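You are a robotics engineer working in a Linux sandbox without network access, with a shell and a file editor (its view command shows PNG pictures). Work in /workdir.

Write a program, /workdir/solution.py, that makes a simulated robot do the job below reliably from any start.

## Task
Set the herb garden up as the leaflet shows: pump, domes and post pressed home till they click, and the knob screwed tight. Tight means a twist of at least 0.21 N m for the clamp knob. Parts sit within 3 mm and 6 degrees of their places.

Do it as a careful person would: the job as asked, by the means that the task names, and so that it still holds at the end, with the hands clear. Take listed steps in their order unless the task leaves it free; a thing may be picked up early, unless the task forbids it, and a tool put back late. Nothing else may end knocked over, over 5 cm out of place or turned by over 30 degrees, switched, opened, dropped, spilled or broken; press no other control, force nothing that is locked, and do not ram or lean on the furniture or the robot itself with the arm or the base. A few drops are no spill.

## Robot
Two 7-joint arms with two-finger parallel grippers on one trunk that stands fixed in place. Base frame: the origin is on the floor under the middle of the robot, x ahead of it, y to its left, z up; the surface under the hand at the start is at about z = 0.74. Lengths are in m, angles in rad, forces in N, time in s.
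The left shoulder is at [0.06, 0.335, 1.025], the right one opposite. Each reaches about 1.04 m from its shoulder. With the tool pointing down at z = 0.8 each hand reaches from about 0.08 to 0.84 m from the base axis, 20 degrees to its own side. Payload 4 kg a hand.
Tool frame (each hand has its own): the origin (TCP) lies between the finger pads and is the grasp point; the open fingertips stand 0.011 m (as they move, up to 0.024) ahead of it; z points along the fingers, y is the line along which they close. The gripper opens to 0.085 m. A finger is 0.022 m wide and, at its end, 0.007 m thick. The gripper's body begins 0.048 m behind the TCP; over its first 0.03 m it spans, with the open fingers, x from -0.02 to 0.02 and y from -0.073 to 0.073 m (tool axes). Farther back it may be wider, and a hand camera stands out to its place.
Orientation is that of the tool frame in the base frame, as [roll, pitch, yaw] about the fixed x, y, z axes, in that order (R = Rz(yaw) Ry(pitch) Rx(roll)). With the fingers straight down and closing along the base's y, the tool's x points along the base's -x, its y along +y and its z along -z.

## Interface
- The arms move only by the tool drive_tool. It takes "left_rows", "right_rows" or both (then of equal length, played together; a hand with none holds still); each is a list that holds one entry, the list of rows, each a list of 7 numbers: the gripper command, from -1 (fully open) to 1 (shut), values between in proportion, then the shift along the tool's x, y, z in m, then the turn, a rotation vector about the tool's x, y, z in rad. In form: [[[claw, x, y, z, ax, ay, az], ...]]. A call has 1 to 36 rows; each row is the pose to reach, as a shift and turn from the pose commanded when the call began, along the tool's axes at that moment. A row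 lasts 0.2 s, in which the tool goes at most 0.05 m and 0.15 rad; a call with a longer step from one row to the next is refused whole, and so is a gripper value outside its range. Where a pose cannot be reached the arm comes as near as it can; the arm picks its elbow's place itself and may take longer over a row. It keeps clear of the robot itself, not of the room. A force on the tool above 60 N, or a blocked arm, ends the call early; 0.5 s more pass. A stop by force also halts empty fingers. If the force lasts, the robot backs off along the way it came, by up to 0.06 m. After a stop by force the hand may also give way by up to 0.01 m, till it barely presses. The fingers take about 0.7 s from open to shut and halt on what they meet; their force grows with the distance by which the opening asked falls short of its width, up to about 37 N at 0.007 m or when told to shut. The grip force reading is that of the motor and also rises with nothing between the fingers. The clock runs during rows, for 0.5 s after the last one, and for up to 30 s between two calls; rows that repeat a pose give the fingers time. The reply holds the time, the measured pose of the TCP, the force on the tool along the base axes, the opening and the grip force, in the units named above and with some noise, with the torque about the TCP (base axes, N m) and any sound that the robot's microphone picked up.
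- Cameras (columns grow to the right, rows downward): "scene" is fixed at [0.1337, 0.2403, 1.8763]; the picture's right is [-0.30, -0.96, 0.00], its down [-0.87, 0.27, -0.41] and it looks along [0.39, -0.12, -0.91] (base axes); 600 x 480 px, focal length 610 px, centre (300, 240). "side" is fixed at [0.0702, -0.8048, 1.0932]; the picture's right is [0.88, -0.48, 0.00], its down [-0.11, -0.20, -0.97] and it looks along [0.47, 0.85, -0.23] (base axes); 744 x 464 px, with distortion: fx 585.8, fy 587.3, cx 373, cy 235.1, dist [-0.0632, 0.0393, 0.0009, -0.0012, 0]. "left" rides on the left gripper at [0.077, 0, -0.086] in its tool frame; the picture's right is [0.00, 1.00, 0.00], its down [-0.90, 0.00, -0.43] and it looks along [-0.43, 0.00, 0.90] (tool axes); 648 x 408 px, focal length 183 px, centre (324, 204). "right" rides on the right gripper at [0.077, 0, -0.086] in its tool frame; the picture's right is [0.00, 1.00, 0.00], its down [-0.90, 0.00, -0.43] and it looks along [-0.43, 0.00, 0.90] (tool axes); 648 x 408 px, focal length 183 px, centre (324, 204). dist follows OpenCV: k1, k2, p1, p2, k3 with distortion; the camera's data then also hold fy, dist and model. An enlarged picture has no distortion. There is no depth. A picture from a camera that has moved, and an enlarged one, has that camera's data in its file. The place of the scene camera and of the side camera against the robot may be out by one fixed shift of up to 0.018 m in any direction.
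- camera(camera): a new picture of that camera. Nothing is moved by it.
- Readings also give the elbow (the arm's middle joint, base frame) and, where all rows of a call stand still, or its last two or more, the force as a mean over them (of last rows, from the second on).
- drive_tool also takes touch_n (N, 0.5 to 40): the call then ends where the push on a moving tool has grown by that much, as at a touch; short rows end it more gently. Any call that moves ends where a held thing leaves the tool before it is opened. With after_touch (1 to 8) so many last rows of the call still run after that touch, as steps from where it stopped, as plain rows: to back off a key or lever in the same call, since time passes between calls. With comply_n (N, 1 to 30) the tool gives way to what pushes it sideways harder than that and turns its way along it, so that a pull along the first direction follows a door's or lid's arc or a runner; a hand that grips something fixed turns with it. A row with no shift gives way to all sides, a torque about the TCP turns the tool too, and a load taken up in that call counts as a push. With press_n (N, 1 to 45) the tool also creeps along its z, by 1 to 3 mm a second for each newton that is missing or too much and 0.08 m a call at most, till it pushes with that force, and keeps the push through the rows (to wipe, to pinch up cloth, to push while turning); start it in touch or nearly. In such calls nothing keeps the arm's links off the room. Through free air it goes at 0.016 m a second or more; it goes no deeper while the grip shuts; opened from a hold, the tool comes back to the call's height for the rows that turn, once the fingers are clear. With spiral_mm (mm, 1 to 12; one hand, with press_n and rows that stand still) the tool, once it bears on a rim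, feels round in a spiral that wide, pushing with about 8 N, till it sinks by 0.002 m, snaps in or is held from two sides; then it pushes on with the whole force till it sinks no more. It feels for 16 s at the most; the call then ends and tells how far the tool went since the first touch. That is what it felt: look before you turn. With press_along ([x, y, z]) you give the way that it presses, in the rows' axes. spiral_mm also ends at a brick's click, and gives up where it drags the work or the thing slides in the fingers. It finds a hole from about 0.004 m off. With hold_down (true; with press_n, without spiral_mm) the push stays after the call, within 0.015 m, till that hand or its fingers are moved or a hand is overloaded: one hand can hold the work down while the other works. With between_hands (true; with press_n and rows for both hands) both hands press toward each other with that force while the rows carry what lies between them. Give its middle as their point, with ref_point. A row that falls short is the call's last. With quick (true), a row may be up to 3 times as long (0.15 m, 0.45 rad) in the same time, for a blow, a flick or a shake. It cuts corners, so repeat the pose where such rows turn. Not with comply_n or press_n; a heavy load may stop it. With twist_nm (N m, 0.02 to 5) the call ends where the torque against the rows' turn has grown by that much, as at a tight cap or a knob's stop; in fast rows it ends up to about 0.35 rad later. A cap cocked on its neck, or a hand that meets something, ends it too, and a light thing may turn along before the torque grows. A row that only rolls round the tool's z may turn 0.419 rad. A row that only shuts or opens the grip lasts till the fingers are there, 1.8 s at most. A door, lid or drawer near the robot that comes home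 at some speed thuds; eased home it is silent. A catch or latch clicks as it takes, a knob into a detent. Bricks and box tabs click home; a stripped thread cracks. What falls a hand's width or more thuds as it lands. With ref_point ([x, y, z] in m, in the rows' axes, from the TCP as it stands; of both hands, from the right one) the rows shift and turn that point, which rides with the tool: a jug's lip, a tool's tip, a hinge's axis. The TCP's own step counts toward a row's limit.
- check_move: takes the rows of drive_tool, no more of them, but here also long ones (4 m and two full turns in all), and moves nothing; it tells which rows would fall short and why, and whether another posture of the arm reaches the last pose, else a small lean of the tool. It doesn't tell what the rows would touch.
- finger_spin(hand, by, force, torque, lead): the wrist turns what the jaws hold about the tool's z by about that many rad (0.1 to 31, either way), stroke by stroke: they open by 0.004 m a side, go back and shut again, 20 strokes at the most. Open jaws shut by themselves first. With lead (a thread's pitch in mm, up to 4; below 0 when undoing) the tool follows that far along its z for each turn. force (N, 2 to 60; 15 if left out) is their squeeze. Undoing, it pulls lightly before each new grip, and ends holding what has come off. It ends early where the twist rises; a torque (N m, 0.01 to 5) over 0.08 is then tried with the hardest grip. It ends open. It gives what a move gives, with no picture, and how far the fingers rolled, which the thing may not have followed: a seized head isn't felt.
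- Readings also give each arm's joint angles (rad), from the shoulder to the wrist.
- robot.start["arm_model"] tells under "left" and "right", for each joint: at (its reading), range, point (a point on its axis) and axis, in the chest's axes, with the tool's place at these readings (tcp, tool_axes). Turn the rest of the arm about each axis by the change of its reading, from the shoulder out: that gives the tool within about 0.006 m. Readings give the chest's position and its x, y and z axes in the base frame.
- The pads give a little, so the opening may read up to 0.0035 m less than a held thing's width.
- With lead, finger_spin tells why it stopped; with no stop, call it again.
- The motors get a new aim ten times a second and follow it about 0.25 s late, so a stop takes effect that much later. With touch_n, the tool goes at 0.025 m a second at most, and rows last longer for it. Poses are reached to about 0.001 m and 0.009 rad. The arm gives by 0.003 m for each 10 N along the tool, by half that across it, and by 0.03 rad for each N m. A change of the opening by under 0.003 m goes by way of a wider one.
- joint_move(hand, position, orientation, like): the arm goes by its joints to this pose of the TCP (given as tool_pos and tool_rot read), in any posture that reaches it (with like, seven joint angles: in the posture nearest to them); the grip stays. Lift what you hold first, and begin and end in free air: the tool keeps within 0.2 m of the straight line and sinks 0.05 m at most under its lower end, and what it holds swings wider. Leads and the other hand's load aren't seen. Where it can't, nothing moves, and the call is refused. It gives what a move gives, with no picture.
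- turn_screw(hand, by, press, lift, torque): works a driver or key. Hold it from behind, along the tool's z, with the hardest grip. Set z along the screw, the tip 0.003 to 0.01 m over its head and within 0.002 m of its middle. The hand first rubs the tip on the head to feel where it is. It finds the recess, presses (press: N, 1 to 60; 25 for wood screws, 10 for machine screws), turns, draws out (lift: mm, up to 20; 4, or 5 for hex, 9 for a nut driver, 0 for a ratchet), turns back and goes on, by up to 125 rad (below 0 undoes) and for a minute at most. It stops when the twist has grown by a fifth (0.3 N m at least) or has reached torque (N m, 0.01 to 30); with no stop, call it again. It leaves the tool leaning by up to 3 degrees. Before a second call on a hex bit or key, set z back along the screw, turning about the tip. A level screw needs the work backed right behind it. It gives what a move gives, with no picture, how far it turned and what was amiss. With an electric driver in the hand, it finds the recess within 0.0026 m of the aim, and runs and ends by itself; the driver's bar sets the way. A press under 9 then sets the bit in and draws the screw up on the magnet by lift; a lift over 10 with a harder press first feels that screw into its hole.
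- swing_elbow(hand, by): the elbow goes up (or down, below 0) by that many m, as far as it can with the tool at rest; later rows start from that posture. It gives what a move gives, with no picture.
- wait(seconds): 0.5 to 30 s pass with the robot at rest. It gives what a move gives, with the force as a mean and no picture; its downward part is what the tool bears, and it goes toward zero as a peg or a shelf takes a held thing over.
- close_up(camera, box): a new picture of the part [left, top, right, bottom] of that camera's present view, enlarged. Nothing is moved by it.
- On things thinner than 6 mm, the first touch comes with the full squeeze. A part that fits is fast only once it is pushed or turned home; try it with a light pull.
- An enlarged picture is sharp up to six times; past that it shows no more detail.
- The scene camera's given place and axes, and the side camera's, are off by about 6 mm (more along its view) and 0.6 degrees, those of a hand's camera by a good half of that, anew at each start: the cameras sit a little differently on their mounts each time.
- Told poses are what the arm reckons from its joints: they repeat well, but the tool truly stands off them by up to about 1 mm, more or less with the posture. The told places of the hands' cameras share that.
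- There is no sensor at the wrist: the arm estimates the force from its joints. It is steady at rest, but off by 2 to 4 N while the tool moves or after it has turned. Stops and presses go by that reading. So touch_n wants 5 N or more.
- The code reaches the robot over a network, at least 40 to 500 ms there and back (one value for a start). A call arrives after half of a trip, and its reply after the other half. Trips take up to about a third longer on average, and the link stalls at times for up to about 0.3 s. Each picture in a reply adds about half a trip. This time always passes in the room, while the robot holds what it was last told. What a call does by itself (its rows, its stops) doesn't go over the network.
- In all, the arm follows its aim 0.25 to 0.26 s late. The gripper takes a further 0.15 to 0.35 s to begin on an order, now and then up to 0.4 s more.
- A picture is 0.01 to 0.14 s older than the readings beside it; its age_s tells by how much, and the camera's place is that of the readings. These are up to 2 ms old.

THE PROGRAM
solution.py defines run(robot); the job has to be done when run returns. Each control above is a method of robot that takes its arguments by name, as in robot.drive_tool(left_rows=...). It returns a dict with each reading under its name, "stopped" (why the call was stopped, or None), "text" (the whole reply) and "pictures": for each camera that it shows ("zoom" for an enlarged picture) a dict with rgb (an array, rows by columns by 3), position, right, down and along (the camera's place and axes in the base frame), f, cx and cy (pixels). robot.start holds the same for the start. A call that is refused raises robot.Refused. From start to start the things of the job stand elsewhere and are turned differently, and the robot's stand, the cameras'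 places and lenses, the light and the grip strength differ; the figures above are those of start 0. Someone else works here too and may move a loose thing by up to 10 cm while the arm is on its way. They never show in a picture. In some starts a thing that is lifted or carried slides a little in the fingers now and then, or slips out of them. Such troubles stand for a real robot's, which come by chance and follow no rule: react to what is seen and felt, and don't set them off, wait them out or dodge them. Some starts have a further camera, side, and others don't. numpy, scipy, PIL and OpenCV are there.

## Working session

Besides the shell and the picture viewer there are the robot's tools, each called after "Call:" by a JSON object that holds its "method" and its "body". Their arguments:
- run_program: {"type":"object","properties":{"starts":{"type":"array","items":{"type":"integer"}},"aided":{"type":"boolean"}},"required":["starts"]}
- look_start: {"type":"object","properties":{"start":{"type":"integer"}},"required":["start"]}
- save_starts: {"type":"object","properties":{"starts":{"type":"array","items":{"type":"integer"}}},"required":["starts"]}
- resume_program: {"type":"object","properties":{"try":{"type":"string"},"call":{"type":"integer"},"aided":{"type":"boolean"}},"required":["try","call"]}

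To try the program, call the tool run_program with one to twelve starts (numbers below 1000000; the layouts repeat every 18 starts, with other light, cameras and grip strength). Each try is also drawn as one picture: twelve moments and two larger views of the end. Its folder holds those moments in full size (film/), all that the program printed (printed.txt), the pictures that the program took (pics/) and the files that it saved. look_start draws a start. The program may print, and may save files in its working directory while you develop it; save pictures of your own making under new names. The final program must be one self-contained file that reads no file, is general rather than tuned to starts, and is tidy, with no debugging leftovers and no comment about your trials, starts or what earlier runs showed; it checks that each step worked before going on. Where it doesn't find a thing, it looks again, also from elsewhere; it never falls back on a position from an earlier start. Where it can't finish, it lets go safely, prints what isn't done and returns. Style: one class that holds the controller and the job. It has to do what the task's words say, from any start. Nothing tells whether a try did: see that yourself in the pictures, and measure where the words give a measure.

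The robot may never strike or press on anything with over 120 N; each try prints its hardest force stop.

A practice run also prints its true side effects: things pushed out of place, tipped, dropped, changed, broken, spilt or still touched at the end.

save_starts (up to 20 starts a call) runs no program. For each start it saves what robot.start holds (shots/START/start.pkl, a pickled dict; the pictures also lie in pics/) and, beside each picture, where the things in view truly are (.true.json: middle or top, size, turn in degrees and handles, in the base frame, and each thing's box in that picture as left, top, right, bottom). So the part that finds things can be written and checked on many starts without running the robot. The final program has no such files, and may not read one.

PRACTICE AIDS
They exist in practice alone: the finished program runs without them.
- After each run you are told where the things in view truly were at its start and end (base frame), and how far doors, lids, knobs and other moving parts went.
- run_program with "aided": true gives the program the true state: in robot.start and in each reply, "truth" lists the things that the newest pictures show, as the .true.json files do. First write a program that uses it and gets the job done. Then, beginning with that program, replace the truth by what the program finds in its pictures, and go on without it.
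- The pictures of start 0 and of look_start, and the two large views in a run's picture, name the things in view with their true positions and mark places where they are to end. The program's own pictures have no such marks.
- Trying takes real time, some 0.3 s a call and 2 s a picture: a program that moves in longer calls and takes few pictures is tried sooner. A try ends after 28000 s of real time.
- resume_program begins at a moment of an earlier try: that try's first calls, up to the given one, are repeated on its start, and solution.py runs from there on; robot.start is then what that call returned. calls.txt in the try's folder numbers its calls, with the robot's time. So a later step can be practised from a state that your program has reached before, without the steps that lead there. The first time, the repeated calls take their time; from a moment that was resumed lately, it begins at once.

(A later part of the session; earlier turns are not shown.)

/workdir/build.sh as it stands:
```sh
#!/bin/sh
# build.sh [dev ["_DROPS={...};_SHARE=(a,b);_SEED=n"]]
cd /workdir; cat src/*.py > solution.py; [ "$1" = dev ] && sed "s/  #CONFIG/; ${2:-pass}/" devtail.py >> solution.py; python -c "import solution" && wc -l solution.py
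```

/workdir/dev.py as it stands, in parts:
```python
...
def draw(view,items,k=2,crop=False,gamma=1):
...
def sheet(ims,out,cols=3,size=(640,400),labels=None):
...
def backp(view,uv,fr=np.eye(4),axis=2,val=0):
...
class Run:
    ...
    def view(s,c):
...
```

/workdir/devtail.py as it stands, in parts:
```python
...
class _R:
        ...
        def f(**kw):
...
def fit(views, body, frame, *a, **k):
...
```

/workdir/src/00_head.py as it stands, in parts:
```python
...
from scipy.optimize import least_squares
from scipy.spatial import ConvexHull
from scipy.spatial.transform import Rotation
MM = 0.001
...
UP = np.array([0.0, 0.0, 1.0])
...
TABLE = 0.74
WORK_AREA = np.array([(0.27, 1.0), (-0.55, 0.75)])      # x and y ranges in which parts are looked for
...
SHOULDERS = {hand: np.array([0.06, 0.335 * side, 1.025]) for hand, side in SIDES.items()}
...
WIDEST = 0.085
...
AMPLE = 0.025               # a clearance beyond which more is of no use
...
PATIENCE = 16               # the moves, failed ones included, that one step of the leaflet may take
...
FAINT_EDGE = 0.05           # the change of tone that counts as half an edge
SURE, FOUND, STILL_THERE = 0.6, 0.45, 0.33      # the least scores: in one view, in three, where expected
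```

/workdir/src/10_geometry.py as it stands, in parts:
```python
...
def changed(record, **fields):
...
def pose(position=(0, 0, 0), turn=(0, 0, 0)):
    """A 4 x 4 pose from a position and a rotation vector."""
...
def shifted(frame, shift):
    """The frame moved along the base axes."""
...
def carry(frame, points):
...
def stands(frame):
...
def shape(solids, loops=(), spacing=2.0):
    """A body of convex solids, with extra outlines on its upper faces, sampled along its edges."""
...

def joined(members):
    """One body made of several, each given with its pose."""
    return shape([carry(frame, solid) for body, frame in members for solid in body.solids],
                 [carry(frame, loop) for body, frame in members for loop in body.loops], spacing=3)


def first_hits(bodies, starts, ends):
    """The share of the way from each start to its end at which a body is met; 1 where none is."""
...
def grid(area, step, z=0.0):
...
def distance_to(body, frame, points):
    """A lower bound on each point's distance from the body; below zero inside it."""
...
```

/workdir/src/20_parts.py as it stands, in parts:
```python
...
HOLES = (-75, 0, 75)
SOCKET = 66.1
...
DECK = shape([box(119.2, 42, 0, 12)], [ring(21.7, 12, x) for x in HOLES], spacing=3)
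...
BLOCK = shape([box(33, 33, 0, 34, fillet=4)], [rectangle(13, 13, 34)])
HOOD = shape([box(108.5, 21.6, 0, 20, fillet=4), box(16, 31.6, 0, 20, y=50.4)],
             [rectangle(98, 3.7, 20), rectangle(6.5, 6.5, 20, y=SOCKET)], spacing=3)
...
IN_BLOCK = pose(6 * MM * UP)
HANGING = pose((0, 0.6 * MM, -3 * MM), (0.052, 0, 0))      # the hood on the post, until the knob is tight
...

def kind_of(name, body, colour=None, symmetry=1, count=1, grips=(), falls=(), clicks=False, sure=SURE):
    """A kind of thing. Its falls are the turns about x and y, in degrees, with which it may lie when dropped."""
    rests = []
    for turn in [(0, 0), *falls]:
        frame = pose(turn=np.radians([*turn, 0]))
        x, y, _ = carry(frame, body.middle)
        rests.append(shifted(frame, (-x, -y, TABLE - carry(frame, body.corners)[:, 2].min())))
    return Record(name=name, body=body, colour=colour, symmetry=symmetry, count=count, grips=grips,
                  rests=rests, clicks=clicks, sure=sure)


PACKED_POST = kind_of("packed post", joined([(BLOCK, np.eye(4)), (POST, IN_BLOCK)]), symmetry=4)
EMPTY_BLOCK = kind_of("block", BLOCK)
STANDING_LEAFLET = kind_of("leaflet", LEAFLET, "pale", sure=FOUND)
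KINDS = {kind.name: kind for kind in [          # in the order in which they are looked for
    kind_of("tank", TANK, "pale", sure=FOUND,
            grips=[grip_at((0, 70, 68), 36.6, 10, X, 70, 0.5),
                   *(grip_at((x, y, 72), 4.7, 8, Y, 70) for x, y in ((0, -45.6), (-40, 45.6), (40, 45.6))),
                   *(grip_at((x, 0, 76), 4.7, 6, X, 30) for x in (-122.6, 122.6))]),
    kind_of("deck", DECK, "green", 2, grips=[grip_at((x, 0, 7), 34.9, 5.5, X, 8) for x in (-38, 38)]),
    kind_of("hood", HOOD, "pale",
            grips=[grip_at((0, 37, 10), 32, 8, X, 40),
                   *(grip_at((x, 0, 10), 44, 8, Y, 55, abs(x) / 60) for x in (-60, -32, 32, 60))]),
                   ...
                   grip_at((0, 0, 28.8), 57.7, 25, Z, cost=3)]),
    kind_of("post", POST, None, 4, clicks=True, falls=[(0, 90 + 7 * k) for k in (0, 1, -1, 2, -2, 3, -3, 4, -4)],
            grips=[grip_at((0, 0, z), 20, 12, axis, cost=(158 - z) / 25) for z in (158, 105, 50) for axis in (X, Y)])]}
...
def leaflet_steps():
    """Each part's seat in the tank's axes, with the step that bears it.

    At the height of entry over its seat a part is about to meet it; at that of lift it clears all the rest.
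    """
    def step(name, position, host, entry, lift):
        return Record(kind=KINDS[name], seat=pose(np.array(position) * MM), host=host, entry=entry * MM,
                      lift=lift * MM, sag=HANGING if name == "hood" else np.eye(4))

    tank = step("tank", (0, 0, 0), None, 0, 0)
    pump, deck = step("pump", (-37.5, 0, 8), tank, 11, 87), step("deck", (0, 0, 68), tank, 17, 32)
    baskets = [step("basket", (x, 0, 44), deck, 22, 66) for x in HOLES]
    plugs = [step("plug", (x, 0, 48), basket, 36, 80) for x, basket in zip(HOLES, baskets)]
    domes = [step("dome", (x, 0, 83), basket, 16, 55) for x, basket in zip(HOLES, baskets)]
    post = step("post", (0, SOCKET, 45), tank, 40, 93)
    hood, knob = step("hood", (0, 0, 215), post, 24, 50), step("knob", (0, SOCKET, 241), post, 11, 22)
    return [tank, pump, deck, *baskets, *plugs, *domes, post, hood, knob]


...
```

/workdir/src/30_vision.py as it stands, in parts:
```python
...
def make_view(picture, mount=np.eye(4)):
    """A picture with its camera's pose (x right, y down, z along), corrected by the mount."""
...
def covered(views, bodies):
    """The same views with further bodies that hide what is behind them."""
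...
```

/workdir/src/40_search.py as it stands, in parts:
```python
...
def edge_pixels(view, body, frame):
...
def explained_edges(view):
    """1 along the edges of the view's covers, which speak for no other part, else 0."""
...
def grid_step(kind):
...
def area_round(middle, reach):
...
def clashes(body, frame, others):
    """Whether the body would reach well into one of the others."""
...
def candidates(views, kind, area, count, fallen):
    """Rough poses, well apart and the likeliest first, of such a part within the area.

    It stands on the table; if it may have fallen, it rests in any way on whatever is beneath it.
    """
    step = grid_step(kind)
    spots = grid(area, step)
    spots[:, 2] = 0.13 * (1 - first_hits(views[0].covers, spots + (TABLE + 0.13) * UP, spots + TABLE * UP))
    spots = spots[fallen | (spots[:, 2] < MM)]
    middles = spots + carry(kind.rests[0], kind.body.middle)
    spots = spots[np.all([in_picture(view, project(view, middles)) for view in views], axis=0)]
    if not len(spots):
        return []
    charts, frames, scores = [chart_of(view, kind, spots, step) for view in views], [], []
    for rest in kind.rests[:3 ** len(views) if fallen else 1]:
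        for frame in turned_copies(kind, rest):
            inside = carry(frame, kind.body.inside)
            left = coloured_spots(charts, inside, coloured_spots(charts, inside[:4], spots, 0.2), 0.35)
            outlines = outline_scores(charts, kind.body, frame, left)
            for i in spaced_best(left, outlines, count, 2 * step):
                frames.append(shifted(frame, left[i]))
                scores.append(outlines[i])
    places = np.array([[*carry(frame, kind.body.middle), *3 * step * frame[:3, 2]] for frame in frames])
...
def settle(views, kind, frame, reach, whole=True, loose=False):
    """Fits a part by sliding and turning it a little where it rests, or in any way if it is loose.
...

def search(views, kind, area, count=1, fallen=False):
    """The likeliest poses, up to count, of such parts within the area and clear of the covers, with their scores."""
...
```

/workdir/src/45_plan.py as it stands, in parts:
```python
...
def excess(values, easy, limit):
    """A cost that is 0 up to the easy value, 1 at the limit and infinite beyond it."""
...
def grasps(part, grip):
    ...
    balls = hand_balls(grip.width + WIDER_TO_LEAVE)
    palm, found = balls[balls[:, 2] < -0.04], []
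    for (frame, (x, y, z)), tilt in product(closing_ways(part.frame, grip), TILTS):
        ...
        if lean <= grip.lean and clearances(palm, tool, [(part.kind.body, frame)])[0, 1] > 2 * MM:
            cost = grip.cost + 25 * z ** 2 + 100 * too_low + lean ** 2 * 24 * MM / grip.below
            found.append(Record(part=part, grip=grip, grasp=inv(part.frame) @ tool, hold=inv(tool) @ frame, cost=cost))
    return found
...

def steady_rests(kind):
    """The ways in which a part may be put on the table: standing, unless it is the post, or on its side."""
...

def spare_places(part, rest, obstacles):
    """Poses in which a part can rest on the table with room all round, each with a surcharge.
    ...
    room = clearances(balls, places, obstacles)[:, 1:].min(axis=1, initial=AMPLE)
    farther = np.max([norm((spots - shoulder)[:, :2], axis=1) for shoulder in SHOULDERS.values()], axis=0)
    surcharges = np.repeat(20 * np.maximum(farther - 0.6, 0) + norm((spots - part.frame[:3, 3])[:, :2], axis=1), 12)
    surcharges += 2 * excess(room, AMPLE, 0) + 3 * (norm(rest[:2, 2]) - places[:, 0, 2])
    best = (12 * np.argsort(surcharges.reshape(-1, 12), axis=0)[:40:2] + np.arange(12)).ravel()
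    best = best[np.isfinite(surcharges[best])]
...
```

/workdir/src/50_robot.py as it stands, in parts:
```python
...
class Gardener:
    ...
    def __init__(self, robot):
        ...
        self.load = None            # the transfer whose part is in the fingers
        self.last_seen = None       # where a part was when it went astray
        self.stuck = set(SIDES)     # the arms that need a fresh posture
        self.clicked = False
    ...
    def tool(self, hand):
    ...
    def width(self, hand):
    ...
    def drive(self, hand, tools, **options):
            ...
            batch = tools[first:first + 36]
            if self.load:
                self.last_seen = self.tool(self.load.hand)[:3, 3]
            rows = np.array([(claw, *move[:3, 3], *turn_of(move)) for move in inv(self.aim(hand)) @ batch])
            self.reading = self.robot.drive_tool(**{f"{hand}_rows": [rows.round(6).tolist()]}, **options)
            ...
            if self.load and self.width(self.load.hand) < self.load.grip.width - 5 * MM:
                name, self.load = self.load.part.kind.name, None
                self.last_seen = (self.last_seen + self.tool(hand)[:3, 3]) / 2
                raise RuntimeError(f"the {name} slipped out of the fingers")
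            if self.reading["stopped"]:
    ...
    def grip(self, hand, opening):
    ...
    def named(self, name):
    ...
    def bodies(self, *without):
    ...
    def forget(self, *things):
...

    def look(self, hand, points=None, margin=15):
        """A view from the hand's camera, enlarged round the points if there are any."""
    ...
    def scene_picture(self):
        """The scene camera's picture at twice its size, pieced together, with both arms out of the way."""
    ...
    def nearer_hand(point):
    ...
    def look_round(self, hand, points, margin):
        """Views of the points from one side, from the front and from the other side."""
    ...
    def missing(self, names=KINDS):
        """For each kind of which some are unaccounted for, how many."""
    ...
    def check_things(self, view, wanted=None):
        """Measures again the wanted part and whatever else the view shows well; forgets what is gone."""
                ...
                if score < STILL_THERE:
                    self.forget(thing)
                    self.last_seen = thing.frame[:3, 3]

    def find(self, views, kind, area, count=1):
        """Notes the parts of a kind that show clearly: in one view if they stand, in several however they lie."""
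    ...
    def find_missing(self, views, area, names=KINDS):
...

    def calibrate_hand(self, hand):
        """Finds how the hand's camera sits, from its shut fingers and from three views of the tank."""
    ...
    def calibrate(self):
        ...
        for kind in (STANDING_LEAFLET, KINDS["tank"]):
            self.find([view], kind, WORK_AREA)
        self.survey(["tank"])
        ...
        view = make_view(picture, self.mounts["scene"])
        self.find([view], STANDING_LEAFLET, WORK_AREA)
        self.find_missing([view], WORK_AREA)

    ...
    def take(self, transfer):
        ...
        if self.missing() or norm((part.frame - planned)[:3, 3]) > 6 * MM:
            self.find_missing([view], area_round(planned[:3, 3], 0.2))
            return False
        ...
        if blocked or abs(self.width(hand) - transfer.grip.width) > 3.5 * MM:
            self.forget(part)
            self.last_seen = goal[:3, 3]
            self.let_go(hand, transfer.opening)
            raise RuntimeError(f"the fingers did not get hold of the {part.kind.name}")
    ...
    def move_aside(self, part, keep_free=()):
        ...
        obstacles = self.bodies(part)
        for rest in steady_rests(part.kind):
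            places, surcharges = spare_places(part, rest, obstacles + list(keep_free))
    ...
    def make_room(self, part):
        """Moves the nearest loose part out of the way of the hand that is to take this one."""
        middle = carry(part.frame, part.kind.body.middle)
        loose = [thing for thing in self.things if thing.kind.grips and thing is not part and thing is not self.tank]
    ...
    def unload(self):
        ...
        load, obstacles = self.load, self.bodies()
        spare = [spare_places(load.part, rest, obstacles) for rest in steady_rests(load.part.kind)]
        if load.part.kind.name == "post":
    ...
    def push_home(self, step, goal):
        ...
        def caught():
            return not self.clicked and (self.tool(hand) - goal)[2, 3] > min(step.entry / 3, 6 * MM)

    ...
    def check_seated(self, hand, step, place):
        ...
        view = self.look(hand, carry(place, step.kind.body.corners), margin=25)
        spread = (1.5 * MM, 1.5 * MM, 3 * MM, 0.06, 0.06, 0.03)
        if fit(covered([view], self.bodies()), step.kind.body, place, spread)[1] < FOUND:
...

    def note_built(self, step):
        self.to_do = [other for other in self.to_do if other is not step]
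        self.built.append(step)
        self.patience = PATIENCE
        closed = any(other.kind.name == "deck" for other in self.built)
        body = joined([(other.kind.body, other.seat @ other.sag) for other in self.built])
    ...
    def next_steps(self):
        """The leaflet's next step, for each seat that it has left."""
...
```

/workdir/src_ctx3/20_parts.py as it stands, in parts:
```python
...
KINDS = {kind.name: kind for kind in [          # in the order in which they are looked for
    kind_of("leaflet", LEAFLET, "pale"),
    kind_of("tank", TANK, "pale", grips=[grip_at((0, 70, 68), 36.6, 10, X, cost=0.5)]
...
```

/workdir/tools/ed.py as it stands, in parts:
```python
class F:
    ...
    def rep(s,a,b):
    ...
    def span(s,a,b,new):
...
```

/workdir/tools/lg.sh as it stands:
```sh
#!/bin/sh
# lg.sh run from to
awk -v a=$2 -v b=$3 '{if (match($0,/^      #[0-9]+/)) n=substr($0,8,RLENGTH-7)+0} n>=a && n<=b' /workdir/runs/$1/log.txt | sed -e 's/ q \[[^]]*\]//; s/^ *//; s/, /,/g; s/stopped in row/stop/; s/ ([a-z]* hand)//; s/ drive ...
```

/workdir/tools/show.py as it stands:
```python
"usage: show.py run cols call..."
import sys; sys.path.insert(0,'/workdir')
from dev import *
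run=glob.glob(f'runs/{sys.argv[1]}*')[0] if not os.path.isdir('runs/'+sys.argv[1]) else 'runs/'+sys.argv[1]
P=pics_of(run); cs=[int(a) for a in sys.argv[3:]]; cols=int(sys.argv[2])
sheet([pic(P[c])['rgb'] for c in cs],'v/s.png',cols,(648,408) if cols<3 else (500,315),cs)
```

```bash
cd /workdir && tools/lg.sh 018_start10 250 252 200 | grep -v "^#" | cut -c1-200 | head -4; tools/lg.sh 018_start10 308 320 200 | grep -v "^#" | grep plug; echo; tools/lg.sh 018_start11 120 131 | grep -v settle; echo; tools/lg.sh 018_start12 88 108 | grep -v "settle [^t]" | cut -c1-130;  tools/lg.sh 018_start12 150 159 | grep -v "settle [^t]" | cut -c1-130
```

```text
TRUTH {'plug': 1} ('plug',[0.721,0.116,0.817],0,0.788) ('plug',[0.723,0.04,0.817],0,0.788) ('plug',[0.793,-0.013,0.757],90,0.736)
search plug x1 pic 313 0.48[771.9 -24.1 740.0|y-0.0 l0.0] ERR(-21.1 -11.1 11.8 tilt90) 1.1s
search plug x1 pic 313 0.78[770.5 -31.9 756.3|y41.7 l90.0] ERR(-1.0 0.2 -0.7 tilt90) 0.35[800.8 211.8 756.3|y89.7 l90.0] ERR(80.0 124.6 -60.7 tilt0) 0.30[803.4 14.6 756.3|y84.8 l90.0] ERR(12.9 56.3 -0
settle plug pic 319 0.83 col 1.00 0.07 (1.0 -0.9 -3.1|0.7 5.0 -0.0)  ERR(-1.7 72.7 -3.5 tilt0)

#121 t297.6 l 36  [0.4309,0.2056,0.9703] F [-5.1,1.1,-1.6] w 0.0603
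#122 t299.1 l 4  [0.4302,0.2055,0.8502] F [-3.3,0.8,-2.6] w 0.0603
#124 t300.6 l 1  [0.4351,0.2003,0.8405] F [-2.4,1.1,-1.8] w 0.0603
#125 t303.6 l 12 12 [0.4346,0.2007,0.7811] F [-1.5,-1.5,1.5] w 0.0603
#126 t304.9 l 3 12 [0.4348,0.2003,0.7755] F [1.9,-0.8,0.3] w 0.0603
#127 t306.9 l 1  [0.4348,0.2004,0.7756] F [2.1,-1.4,0.4] w 0.0489
#128 t308.0 l 2  [0.4348,0.2004,0.7756] F [2.3,-1.6,0.6] w 0.0489
#129 t309.3 l 1  [0.4348,0.2004,0.7756] F [2.2,-1.8,0.5] w 0.0597
#130 t310.4 l 2  [0.4348,0.2004,0.7756] F [2.5,-2.3,0.6] w 0.0597
#131 t312.1 l 5  [0.4348,0.1998,0.8506] F [1.3,1.4,-1.8] w 0.0597
Setback: the fingers did not get hold of the basket

#88 t261.8 l 3 12 [0.5446,0.4235,0.7645] F [0.7,0.2,-0.7] w 0.0528
#89 t264.1 l 1  [0.5444,0.4236,0.7649] F [0.0,0.9,-1.4] w 0.0349
#90 t265.4 l 2  [0.5445,0.4236,0.765] F [-0.1,0.8,-1.9] w 0.0349
TAKE True w 34.9
#91 t267.6 l 6  [0.5445,0.4241,0.8404] F [1.3,-1.7,-2.5] w 0.0349
#92 t272.8 l 15  [0.6703,0.1194,0.8649] F [1.5,-1.1,-0.7] w 0.0349
fit deck pic 93 0.89 (0.4 -0.1 -0.7|0.1 -0.0 0.1)  ERR(0.6 1.0 -0.1 y0.2 tilt0)
fit deck pic 93 0.89 (0.4 -0.1 -0.7|0.1 0.0 0.1)  ERR(0.6 1.0 -0.1 y0.2 tilt0)
settle tank pic 93 0.76 col 1.00 0.40 (0.1 0.2 0.0|0.0 0.0 -0.1)  ERR(0.4 0.5 -0.0 y-0.0 tilt0)
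#94 t275.3 l 2  [0.6871,0.1293,0.8651] F [0.8,0.0,-3.0] w 0.0349
#95 t277.3 l 5 8 [0.6877,0.129,0.8498] F [0.2,-1.3,0.2] w 0.0349
#96 t280.1 l 16 7 [0.6885,0.1289,0.8448] F [-1.5,1.4,0.8] w 0.0349 stop 9: TOUCH
#97 t281.6 l 3  [0.6843,0.1293,0.8475] F [-2.0,1.8,-0.9] w 0.0349
#98 t283.9 l 14 7 [0.6855,0.1297,0.8449] F [-1.1,0.8,1.9] w 0.0349 stop 6: TOUCH
#99 t285.5 l 3  [0.6869,0.1275,0.8472] F [-0.3,0.4,-0.1] w 0.0349
#100 t289.2 l 14 7 [0.6873,0.1274,0.8371] F [1.7,-2.0,-1.3] w 0.0349 stop 14: TOUCH
PUSH deck True click False off (-2.0 -0.5 4.6|-0.3 0.9 0.1) #100 t289
#101 t290.8 l 1  [0.6867,0.1285,0.8365] F [2.9,0.0,-2.3] w 0.0454
#102 t292.2 l 2  [0.6866,0.1284,0.8366] F [2.8,-0.1,-2.0] w 0.0454
#103 t293.7 l 3  [0.6864,0.1286,0.8761] F [2.6,0.1,-2.0] w 0.0454
fit deck pic 104 0.85 (-1.6 0.2 5.6|0.1 2.8 0.1)  ERR(0.4 0.3 -0.4 y0.1 tilt3)
PLAN basket [632.1 -358.6 740.0|y-0.0 l0.0] right grip [ 0.  0. 45.] head 30>22 tilt 12>12 to [700.6 17.3 784.0|y-8.0 l0.0] cost 1
#105 t302.5 l 30  [0.2008,0.5987,1.1039] F [2.0,-1.1,-3.1] w 0.0454
#106 t308.3 r 24  [0.6294,-0.3597,0.8787] F [-0.6,-0.2,-0.5] w 0.0602
#108 t310.6 r 1  [0.6293,-0.3607,0.8686] F [-0.6,-0.3,-0.4] w 0.0602
#150 t422.9 r 1  [0.7146,-0.2299,0.8034] F [-0.7,0.0,-1.7] w 0.0413
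#151 t424.3 r 2  [0.7146,-0.2299,0.8034] F [-0.7,-0.1,-1.9] w 0.0413
TAKE True w 41.3
#152 t426.5 r 6  [0.7143,-0.2295,0.8781] F [-0.6,0.3,-1.3] w 0.0413
#153 t430.2 r 13  [0.6585,0.0391,0.9115] F [-0.8,-0.3,-1.0] w 0.0413
fit basket pic 154 0.82 (0.5 0.0 0.9|0.1 -0.2 0.1)  ERR(0.1 -0.3 1.8 tilt0)
fit basket pic 154 0.82 (0.6 -0.0 1.0|0.1 -0.3 0.0)  ERR(0.2 -0.2 2.0 tilt0)
settle tank pic 154 0.53 col 1.00 0.73 (-1.2 0.5 0.0|0.0 0.0 0.7)  ERR(-0.7 -1.9 -0.0 y0.5 tilt0)
fit deck pic 154 0.36 (-1.4 -0.7 -0.0|0.0 0.0 0.3)  ERR(0.2 -1.8 -6.0 y0.8 tilt3)
#155 t433.1 r 4  [0.6984,0.0114,0.9124] F [0.1,-0.7,-1.5] w 0.0413
#156 t437.2 r 15 8 [0.6984,0.0125,0.8686] F [-1.3,2.4,1.1] w 0.0413
#157 t440.7 r 19 7 [0.6989,0.0127,0.8585] F [0.8,-0.3,-0.5] w 0.0413 stop 13: TOUCH
#158 t458.2 r 2 SPIRAL [0.6959,0.0083,0.8538] F [3.4,0.2,8.5] w 0.0413 the right tool went since the first touch: [-0.0031,-0.0048
PUSH basket False click False off (-6.9 -6.4 7.9|-4.3 2.1 1.6) #158 t458
#159 t460.0 r 4  [0.6964,0.0125,0.9038] F [1.2,-0.6,-1.0] w 0.0413
```

```bash
cd /workdir && python - <<'E'
import re,glob,collections
import numpy as np
S=collections.defaultdict(list); C=collections.defaultdict(list)
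for r in sorted(glob.glob('runs/01[78]*')):
    if r.endswith('018_start12'): continue
    want=None
    for l in open(r+'/log.txt'):
        m=re.match(r'\s+PUSH (\w+) True.*off \((\S+) (\S+) (\S+)\|',l)
        if m: S[m[1]].append(float(m[4])); want=m[1]; n=0
        if l.strip().startswith('PLAN'): want=None
        m=re.match(r'\s+fit (\w+) pic \d+ (\S+) \((.*?)\)',l)
        if m and m[1]==want: C[want].append([float(x) for x in m[3].replace('|',' ').split()]); want=None
for k in S: print(k,len(S[k]),'push z',min(S[k]),np.median(S[k]),sorted(S[k])[-3:],'| check',np.min(C[k],0)[2:5],np.max(C[k],0)[2:5])
E
python tools/show.py 018_start11 3 119 123 335
```

```text
pump 11 push z -0.1 0.7 [0.8, 0.9, 1.1] | check [ 1.4 -0.2 -0.3] [4.7 2.5 0.6]
deck 11 push z -0.5 0.4 [1.0, 1.7, 1.8] | check [-0.1 -0.4 -0. ] [1.7 1.2 0.5]
basket 29 push z 0.1 0.9 [2.4, 2.4, 2.5] | check [ 0.  -0.5 -0.3] [1.8 0.5 0.6]
plug 21 push z -0.7 0.0 [0.6, 0.7, 0.7] | check [ 1.3 -0.5 -0.9] [3.5 0.8 1.6]
dome 21 push z 0.3 0.9 [1.5, 2.4, 2.5] | check [ 1.  -0.3 -0.2] [2.2 0.3 0.1]
post 6 push z -1.4 -0.9500000000000001 [-0.8, -0.3, -0.1] | check [-5.9 -0.3 -0.1] [4.1 0.  0.2]
hood 6 push z -0.5 0.15000000000000002 [0.2, 0.4, 1.6] | check [-6.3 -0.1 -0.9] [-0.4  4.3  1.3]
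knob 6 push z -0.3 0.3 [0.3, 0.4, 2.5] | check [ 0.8 -1.2 -0.4] [1.9 0.4 1.1]Traceback (most recent call last):
  File "/workdir/tools/show.py", line 6, in <module>
    sheet([pic(P[c])['rgb'] for c in cs],'v/s.png',cols,(648,408) if cols<3 else (500,315),cs)
               ~^^^
KeyError: 119
```

View /workdir/v/s.png

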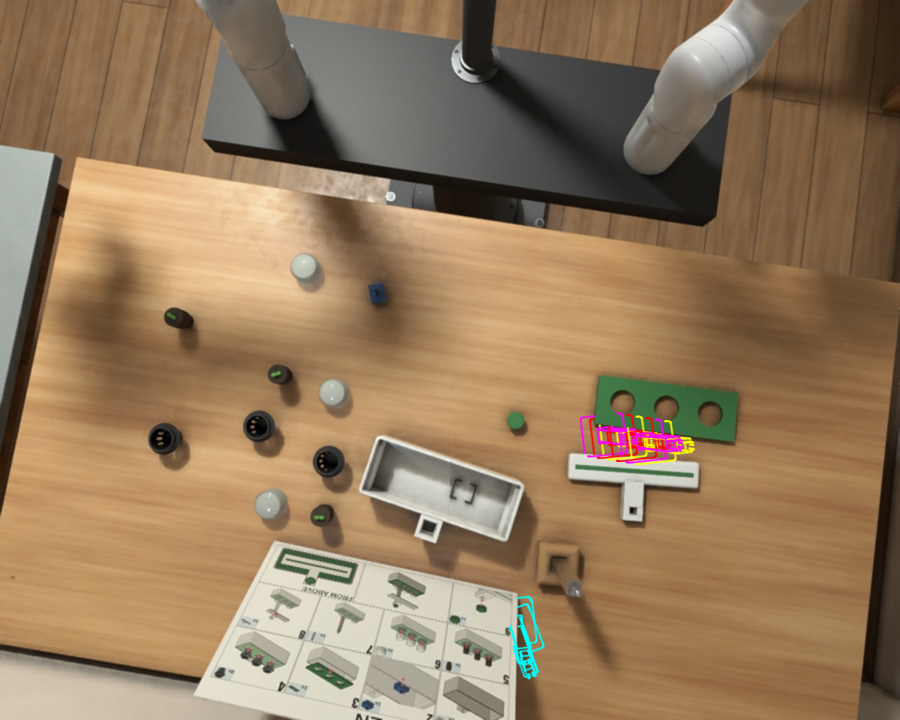

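```bash
cd /workdir && cat > /tmp/e8.py <<'E'
import sys; sys.path.insert(0,'/workdir/tools')
from ed import F
with F('src/00_head.py') as f:
    f.rep('# the least scores: in one view, in three, where expected','# the least scores of a clear, a faint and an expected sighting')
with F('src/20_parts.py') as f:
    f.span('def kind_of','PACKED_POST =','''def kind_of(name, body, colour=None, symmetry=1, count=1, grips=(), rests=((0, 0),), leans=(), clicks=False):
    """A kind of thing, with the turns about x and y, in degrees, at which it may rest or lean on another."""
    def on_table(turn):
        frame = pose(turn=np.radians([*turn, 0]))
        x, y, _ = carry(frame, body.middle)
        return shifted(frame, (-x, -y, TABLE - carry(frame, body.corners)[:, 2].min()))

    return Record(name=name, body=body, colour=colour, symmetry=symmetry, count=count, grips=grips,
                  rests=list(map(on_table, rests)), leans=list(map(on_table, leans)), clicks=clicks)


''')
    f.rep('LEAFLET, "pale", sure=FOUND)','LEAFLET, "pale")')
    f.rep('TANK, "pale", sure=FOUND,','TANK, "pale",')
    f.rep('kind_of("deck", DECK, "green", 2, grips','kind_of("deck", DECK, "green", 2, leans=[(0, 9), (0, 18), (0, 27), (18, 0), (36, 0), (15, 15), (-15, 15)],\n            grips')
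    f.rep('kind_of("hood", HOOD, "pale",\n','kind_of("hood", HOOD, "pale", leans=product((-22, 0, 22), (-24, -12, 0, 12, 24)),\n')
    f.rep('falls=[(0, 90 + 7 * k) for k in (0, 1, -1, 2, -2, 3, -3, 4, -4)]','rests=[(0, 90)], leans=product([0], range(62, 119, 7))')
    f.s=f.s.replace('falls=[','rests=[(0, 0), ')
    f.span('    At the height of entry','    return [tank, pump','''    Three heights over the seat go with it: below the first a part has gone in, at the second it is
    about to meet the seat's rim, and at the third it clears all the rest.
    """
    def step(name, position, host, heights):
        home, entry, lift = np.array(heights) * MM
        return Record(kind=KINDS[name], seat=pose(np.array(position) * MM), host=host, home=home, entry=entry,
                      lift=lift, sag=HANGING if name == "hood" else np.eye(4), doubts=0)

    tank = step("tank", (0, 0, 0), None, (0, 0, 0))
    pump = step("pump", (-37.5, 0, 8), tank, (3.7, 11, 87))
    deck = step("deck", (0, 0, 68), tank, (3, 17, 32))
    baskets = [step("basket", (x, 0, 44), deck, (4.5, 22, 66)) for x in HOLES]
    plugs = [step("plug", (x, 0, 48), basket, (4, 36, 80)) for x, basket in zip(HOLES, baskets)]
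    domes = [step("dome", (x, 0, 83), basket, (5.3, 16, 55)) for x, basket in zip(HOLES, baskets)]
    post = step("post", (0, SOCKET, 45), tank, (6, 40, 93))
    hood = step("hood", (0, 0, 215), post, (4, 24, 50))
    knob = step("knob", (0, SOCKET, 241), post, (3.7, 11, 22))
''')
with F('src/40_search.py') as f:
    f.rep('''    spots[:, 2] = 0.13 * (1 - first_hits(views[0].covers, spots + (TABLE + 0.13) * UP, spots + TABLE * UP))
    spots = spots[fallen | (spots[:, 2] < MM)]
''','''    spots[:, 2] = 0.13 * (1 - first_hits(views[0].covers, spots + (TABLE + 0.13) * UP, spots + TABLE * UP))
    bridged = np.c_[spots[:, :2], [spots[near, 2].max() for near in
                                   KDTree(spots[:, :2]).query_ball_point(spots[:, :2], 0.4 * kind.body.radius)]]
    spots = np.unique(np.vstack([spots * (1, 1, 0), spots, bridged]), axis=0) if fallen else spots[spots[:, 2] < MM]
''')
    f.rep('''    for rest in kind.rests[:3 ** len(views) if fallen else 1]:
''','''    for rest in [rest for rest in kind.rests if fallen or stands(rest)] + (kind.leans if len(views) > 1 else []):
''')
    f.span('def search',None,'''def search(views, kind, area, count=1, fallen=False, seats=()):
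    """The likeliest poses of such parts, on one of the seats or else clear of the covers, with their scores."""
    def rated(frame, score):
        marks = [view.explained[y, x] for view in views for x, y in edge_pixels(view, kind.body, frame)]
        return frame, score - max(sum(marks) / max(len(marks), 1) - 0.08, 0)

    views = [changed(view, explained=explained_edges(view)) for view in views]
    hits, reach = [], 1.5 * grid_step(kind)
    for frame in candidates(views, kind, area, 2 * count + (10 if fallen else 4), fallen):
        hits.append(rated(*settle(views, kind, frame, reach)))
        if fallen and len(views) > 1:
            frame, score = settle(views, kind, frame, reach + 4 * MM, loose=True)
            hits.append(rated(frame, score - 0.06))     # a freer fit has to be clearly the better one
    found, taken = [], list(views[0].covers)
    for frame, score in best_first(hits):
        if not clashes(kind.body, frame, taken):
            found.append((frame, score))
            taken.append((kind.body, frame))
    found += [rated(*settle(views, kind, seat, reach, whole=False, loose=True)) for seat in seats]
    return best_first(found)[:count]


def best_first(hits):
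    return sorted(hits, key=lambda hit: -hit[1])
''')
with F('src/00_head.py') as f:
    f.rep('import ConvexHull','import ConvexHull, KDTree')
with F('src/45_plan.py') as f:
    f.span('def steady_rests','def spare_places','')
    f.rep('''            cost = grip.cost + 25 * z ** 2 + 100 * too_low + lean ** 2 * 24 * MM / grip.below
''','''            cost = grip.cost + 25 * z ** 2 + 100 * too_low + (lean ** 2 + 1.5 * fallen) * 24 * MM / grip.below
''')
    f.rep('    palm, found = balls[balls[:, 2] < -0.04], []','    palm, fallen, found = balls[balls[:, 2] < -0.04], not stands(part.frame), []')
    f.span('''    farther = np.max''','''    best = (12''','''    reach = np.max([norm((spots - shoulder)[:, :2], axis=1) for shoulder in SHOULDERS.values()], axis=0)
    crowding = sum(np.maximum(0.13 - distance_to(*other, spots + TABLE * UP), 0) for other in obstacles)
    way = norm((spots - part.frame[:3, 3])[:, :2], axis=1)
    surcharges = (np.repeat(20 * np.maximum(reach - 0.6, 0) + 8 * crowding + way, 12)
                  + 2 * excess(room, AMPLE, 0) + 3 * (norm(rest[:2, 2]) - places[:, 0, 2]))
''')
with F('src/50_robot.py') as f:
    f.s=f.s.replace('steady_rests(part.kind)','part.kind.rests').replace('steady_rests(load.part.kind)','load.part.kind.rests').replace(', sure=FOUND)',')')
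    f.rep('''        self.last_seen = None       # where a part was when it went astray
''','''        self.astray = {}            # the kinds of which one may have fallen, and about where
        self.misses = []            # where the fingers closed on nothing
''')
    f.rep('''            if self.load:
                self.last_seen = self.tool(self.load.hand)[:3, 3]
''','''            before = self.tool(self.load.hand if self.load else hand)
''')
    f.rep('''                name, self.load = self.load.part.kind.name, None
                self.last_seen = (self.last_seen + self.tool(hand)[:3, 3]) / 2
''','''                name = self.load.part.kind.name
                self.astray[name], self.load = (before + self.tool(self.load.hand))[:3, 3] / 2, None
''')
    f.rep('''                    self.forget(thing)
                    self.last_seen = thing.frame[:3, 3]
''','''                    self.forget(thing)
''')
    f.rep('''    def look(self''','''    def lose(self, part):
        self.forget(part)
        self.astray[part.kind.name] = middle_of(part)

    def look(self''')
    f.span('    def find(self','    def calibrate_hand','''    def sightings(self, views, kind, area, count, fallen):
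        """The likeliest things of a kind in the views, each with its score."""
        seats = [self.tank.frame @ step.seat @ step.sag for step in self.next_steps()
                 if step.kind is kind and len(views) > 1 and self.named("tank")]
        hits = search(covered(views, self.bodies()), kind, area, count, fallen, seats)
        if kind.name == "post":
            for block, score in search(covered(views, self.bodies(*self.named("block"))), PACKED_POST, area):
                _, own = settle(covered(views, [(BLOCK, block)]), kind, block @ IN_BLOCK, 3 * MM, whole=False)
                hits.append((block @ IN_BLOCK, min(score, own) + 0.1))
        things = [(Record(kind=kind, frame=frame), score) for frame, score in hits]
        return best_first([(thing, score - 0.15 * sum(norm(middle_of(thing) - miss) < 0.015 for miss in self.misses))
                           for thing, score in things])[:count]

    def find(self, views, kind, area, needed, count=1):
        """Notes the things of a kind that show well enough: in one view if they stand, in several however they lie."""
        for thing, score in self.sightings(views, kind, area, count, len(views) > 1):
            if score > needed:
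                self.things.append(thing)
                if kind.name == "post" and stands(thing.frame) and thing.frame[2, 3] < TABLE + 0.02:
                    self.forget(*self.named("block"))
                    self.things.append(Record(kind=EMPTY_BLOCK, frame=thing.frame @ inv(IN_BLOCK)))

    def glance(self, view, area, names=KINDS):
        """Finds missing parts in a single view, unless they may have fallen."""
        for name, count in self.missing(names).items():
            if name == "tank" or name not in self.astray:
                self.find([view], self.kinds[name], area, FOUND if name == "tank" else SURE, count)

    def likely_spots(self, scene, names):
        """Where to look for the missing parts, the likeliest spot first, each with the score needed there."""
        hints = [(spot, FOUND) for spot in self.astray.values()]
        for name in self.missing(names):
            hints += [(middle_of(thing), score)
                      for thing, score in self.sightings([scene], self.kinds[name], WORK_AREA, 3, True)]
        spots = [spot for spot, _ in best_first(hints)]
        for needed, spots in ((SURE, spots), (FOUND, spots + list(grid(WORK_AREA + (0.11, 0), 0.21)))):
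            while spots:
                yield spots[0], needed
                spots = [spot for spot in spots if norm((spot - spots[0])[:2]) > 0.09]

    def survey(self, names=KINDS):
        """Accounts for every part: from the scene camera, else by looking round one spot after another."""
        if not self.missing(names):
            return
        scene = make_view(self.scene_picture(), self.mounts["scene"])
        self.check_things(scene)
        self.glance(scene, WORK_AREA, names)
        for spot, needed in self.likely_spots(scene, names):
            if not self.missing(names):
                return
            area, hand = area_round(spot, 0.13), self.nearer_hand(spot)
            self.openings[hand] = WIDEST
            views = list(self.look_round(hand, np.array(list(product(*area, (TABLE, TABLE + 0.08)))), 5))
            self.check_things(views[1])
            for name, count in self.missing(names).items():
                self.find(views, self.kinds[name], area, needed, count)
        if self.missing(names):
            self.patience -= PATIENCE // 2
            raise RuntimeError("not found: " + ", ".join(self.missing(names)))

''')
    f.rep('self.find([view], kind, WORK_AREA)','self.find([view], kind, WORK_AREA, FOUND)')
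    f.rep('''        self.find([view], STANDING_LEAFLET, WORK_AREA)
        self.find_missing([view], WORK_AREA)''','''        self.find([view], STANDING_LEAFLET, WORK_AREA, FOUND)
        self.glance(view, WORK_AREA)''')
    f.rep('self.find_missing([view], area_round(planned[:3, 3], 0.2))','self.glance(view, area_round(planned[:3, 3], 0.2))')
    f.rep('''            self.forget(part)
            self.last_seen = goal[:3, 3]
''','''            self.misses += [middle_of(part)] if self.width(hand) < 3 * MM else []
            self.lose(part)
''')
    f.rep('''            self.forget(part)
            self.last_seen = middle
''','''            self.lose(part)
''')
    f.rep('middle = carry(part.frame, part.kind.body.middle)','middle = middle_of(part)')
    f.rep('> min(step.entry / 3, 6 * MM)','> step.home')
    f.span('''        spread = (1.5 * MM, 1.5 * MM, 3 * MM''','    def note_built','''        spread = (1.5 * MM, 1.5 * MM, 6 * MM, 0.08, 0.08, 0.03)
        frame, score = fit(covered([view], self.bodies()), step.kind.body, place, spread)
        if step.doubts < 2 and (score < FOUND or (frame - place)[2, 3] > 4.2 * MM):
            step.doubts += 1
            self.astray[step.kind.name] = place[:3, 3]
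            raise RuntimeError(f"the {step.kind.name} does not sit as it should")

''')
    f.rep('''        self.built.append(step)
        self.patience = PATIENCE
''','''        self.built.append(step)
        self.patience, self.astray, self.misses = PATIENCE, {}, []
''')
with F('src/10_geometry.py') as f:
    f.rep('def joined','''def middle_of(thing):
    return carry(thing.frame, thing.kind.body.middle)


def joined''')
E
python /tmp/e8.py; grep -n "last_seen\|find_missing\|find_on_seat\|\.sure" src/*.py; sed -i 's/_G\[.drop.\] = 2; _G\[.dropped.\] = len(s.built)/_G["drop"] = 2; _G["dropped"] = len(s.built)\n    else: _G["drop"] = 0/' devtail.py
cat > tools/insp.py <<'E'
"insp.py run lastcall name [draw]: repeat a three-view search"
import sys; sys.path.insert(0,'/workdir')
from dev import *
import time
def insp(run,c,name,show=False):
    R=Run(run); cs=[k for k in sorted(R.info) if k<=c][-3:]; I=R.info[c]; V=covered([R.view(k) for k in cs],R.bodies(c)); K=KINDS[name]
    spot=backp(V[1],np.array(V[1].rgb.shape[1::-1])/2,val=780)*MM; tank=[f for n,f in I['things'] if n=='tank'][0]
    seats=[tank@s.seat@s.sag for s in leaflet_steps() if s.kind is K and not any(n==name and np.allclose(b,s.seat) for n,b in I['built'])]
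    t=time.time(); r=search(V,K,area_round(spot,.13),6,True,seats)
    print(run,c,[(t['centre'],t['tilt']) for t in I['truth'] if name in t['name']],*['%.2f %s l%.0f;'%(s,(carry(f,K.body.middle)/MM).round(),np.degrees(np.arccos(f[2,2]))) for f,s in r],'%.0fs'%(time.time()-t))
    if show: sheet([draw(v,[(K.body,f) for f,s in r[:2]]) for v in V],'v/s.png',3,(500,315))
if __name__=='__main__': insp(sys.argv[1],int(sys.argv[2]),sys.argv[3],len(sys.argv)>4)
E
python tools/insp.py 018_start10 319 plug;  python tools/insp.py 018_start11 336 basket;  python tools/insp.py 018_start10 482 knob 1
```

```text
018_start10 319 [([0.721, 0.116, 0.817], 0), ([0.723, 0.04, 0.817], 0), ([0.793, -0.013, 0.757], 90)] 0.78 [792. -12. 756.] l90; 0.52 [800.  13. 752.] l87; 0.31 [903. 110. 756.] l90; 0.30 [891.  68. 756.] l90; 0.30 [835.  25. 756.] l90; 0.25 [886.  12. 756.] l90; 8s
018_start11 336 [([0.571, 0.335, 0.765], 0), ([0.748, 0.075, 0.809], 0), ([0.633, 0.045, 0.765], 180)] 0.76 [630.  44. 765.] l180; 0.36 [599.  43. 750.] l73; 0.28 [643.  64. 762.] l73; 0.23 [613.  39. 797.] l73; 0.22 [715. 224. 807.] l7; 0.16 [721. 149. 813.] l15; 13s
018_start10 482 [([0.894, -0.173, 0.755], 90)] 0.70 [ 894. -172.  755.] l90; 0.43 [ 933. -137.  762.] l106; 0.36 [ 941. -161.  788.] l74; 0.36 [ 926. -237.  773.] l90; 0.34 [ 940. -140.  795.] l90; 0.32 [ 942. -232.  790.] l90; 4s
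```

View /workdir/v/s.png

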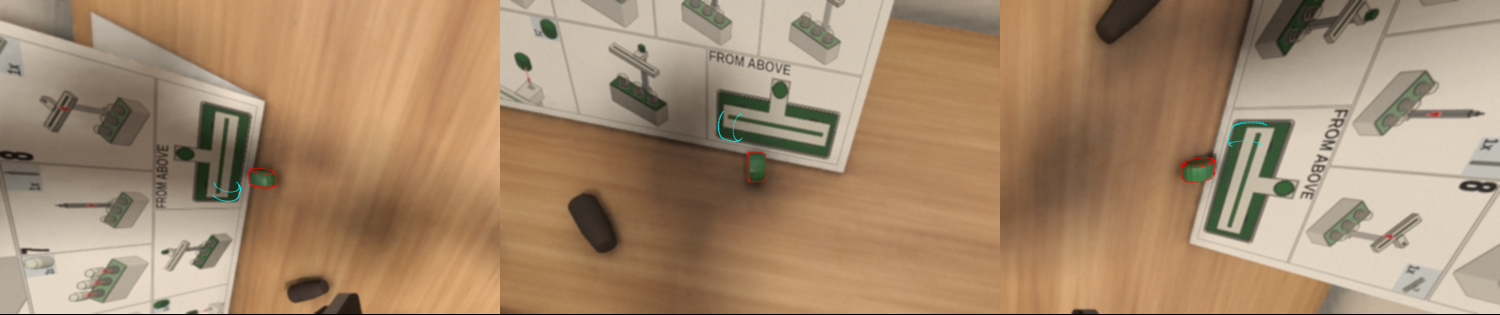

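```bash
cd /workdir && ./build.sh dev "_DROPS={'plug':2,'basket':2,'post':1,'dome':1,'knob':1}"
```

```text
1615 solution.py
```

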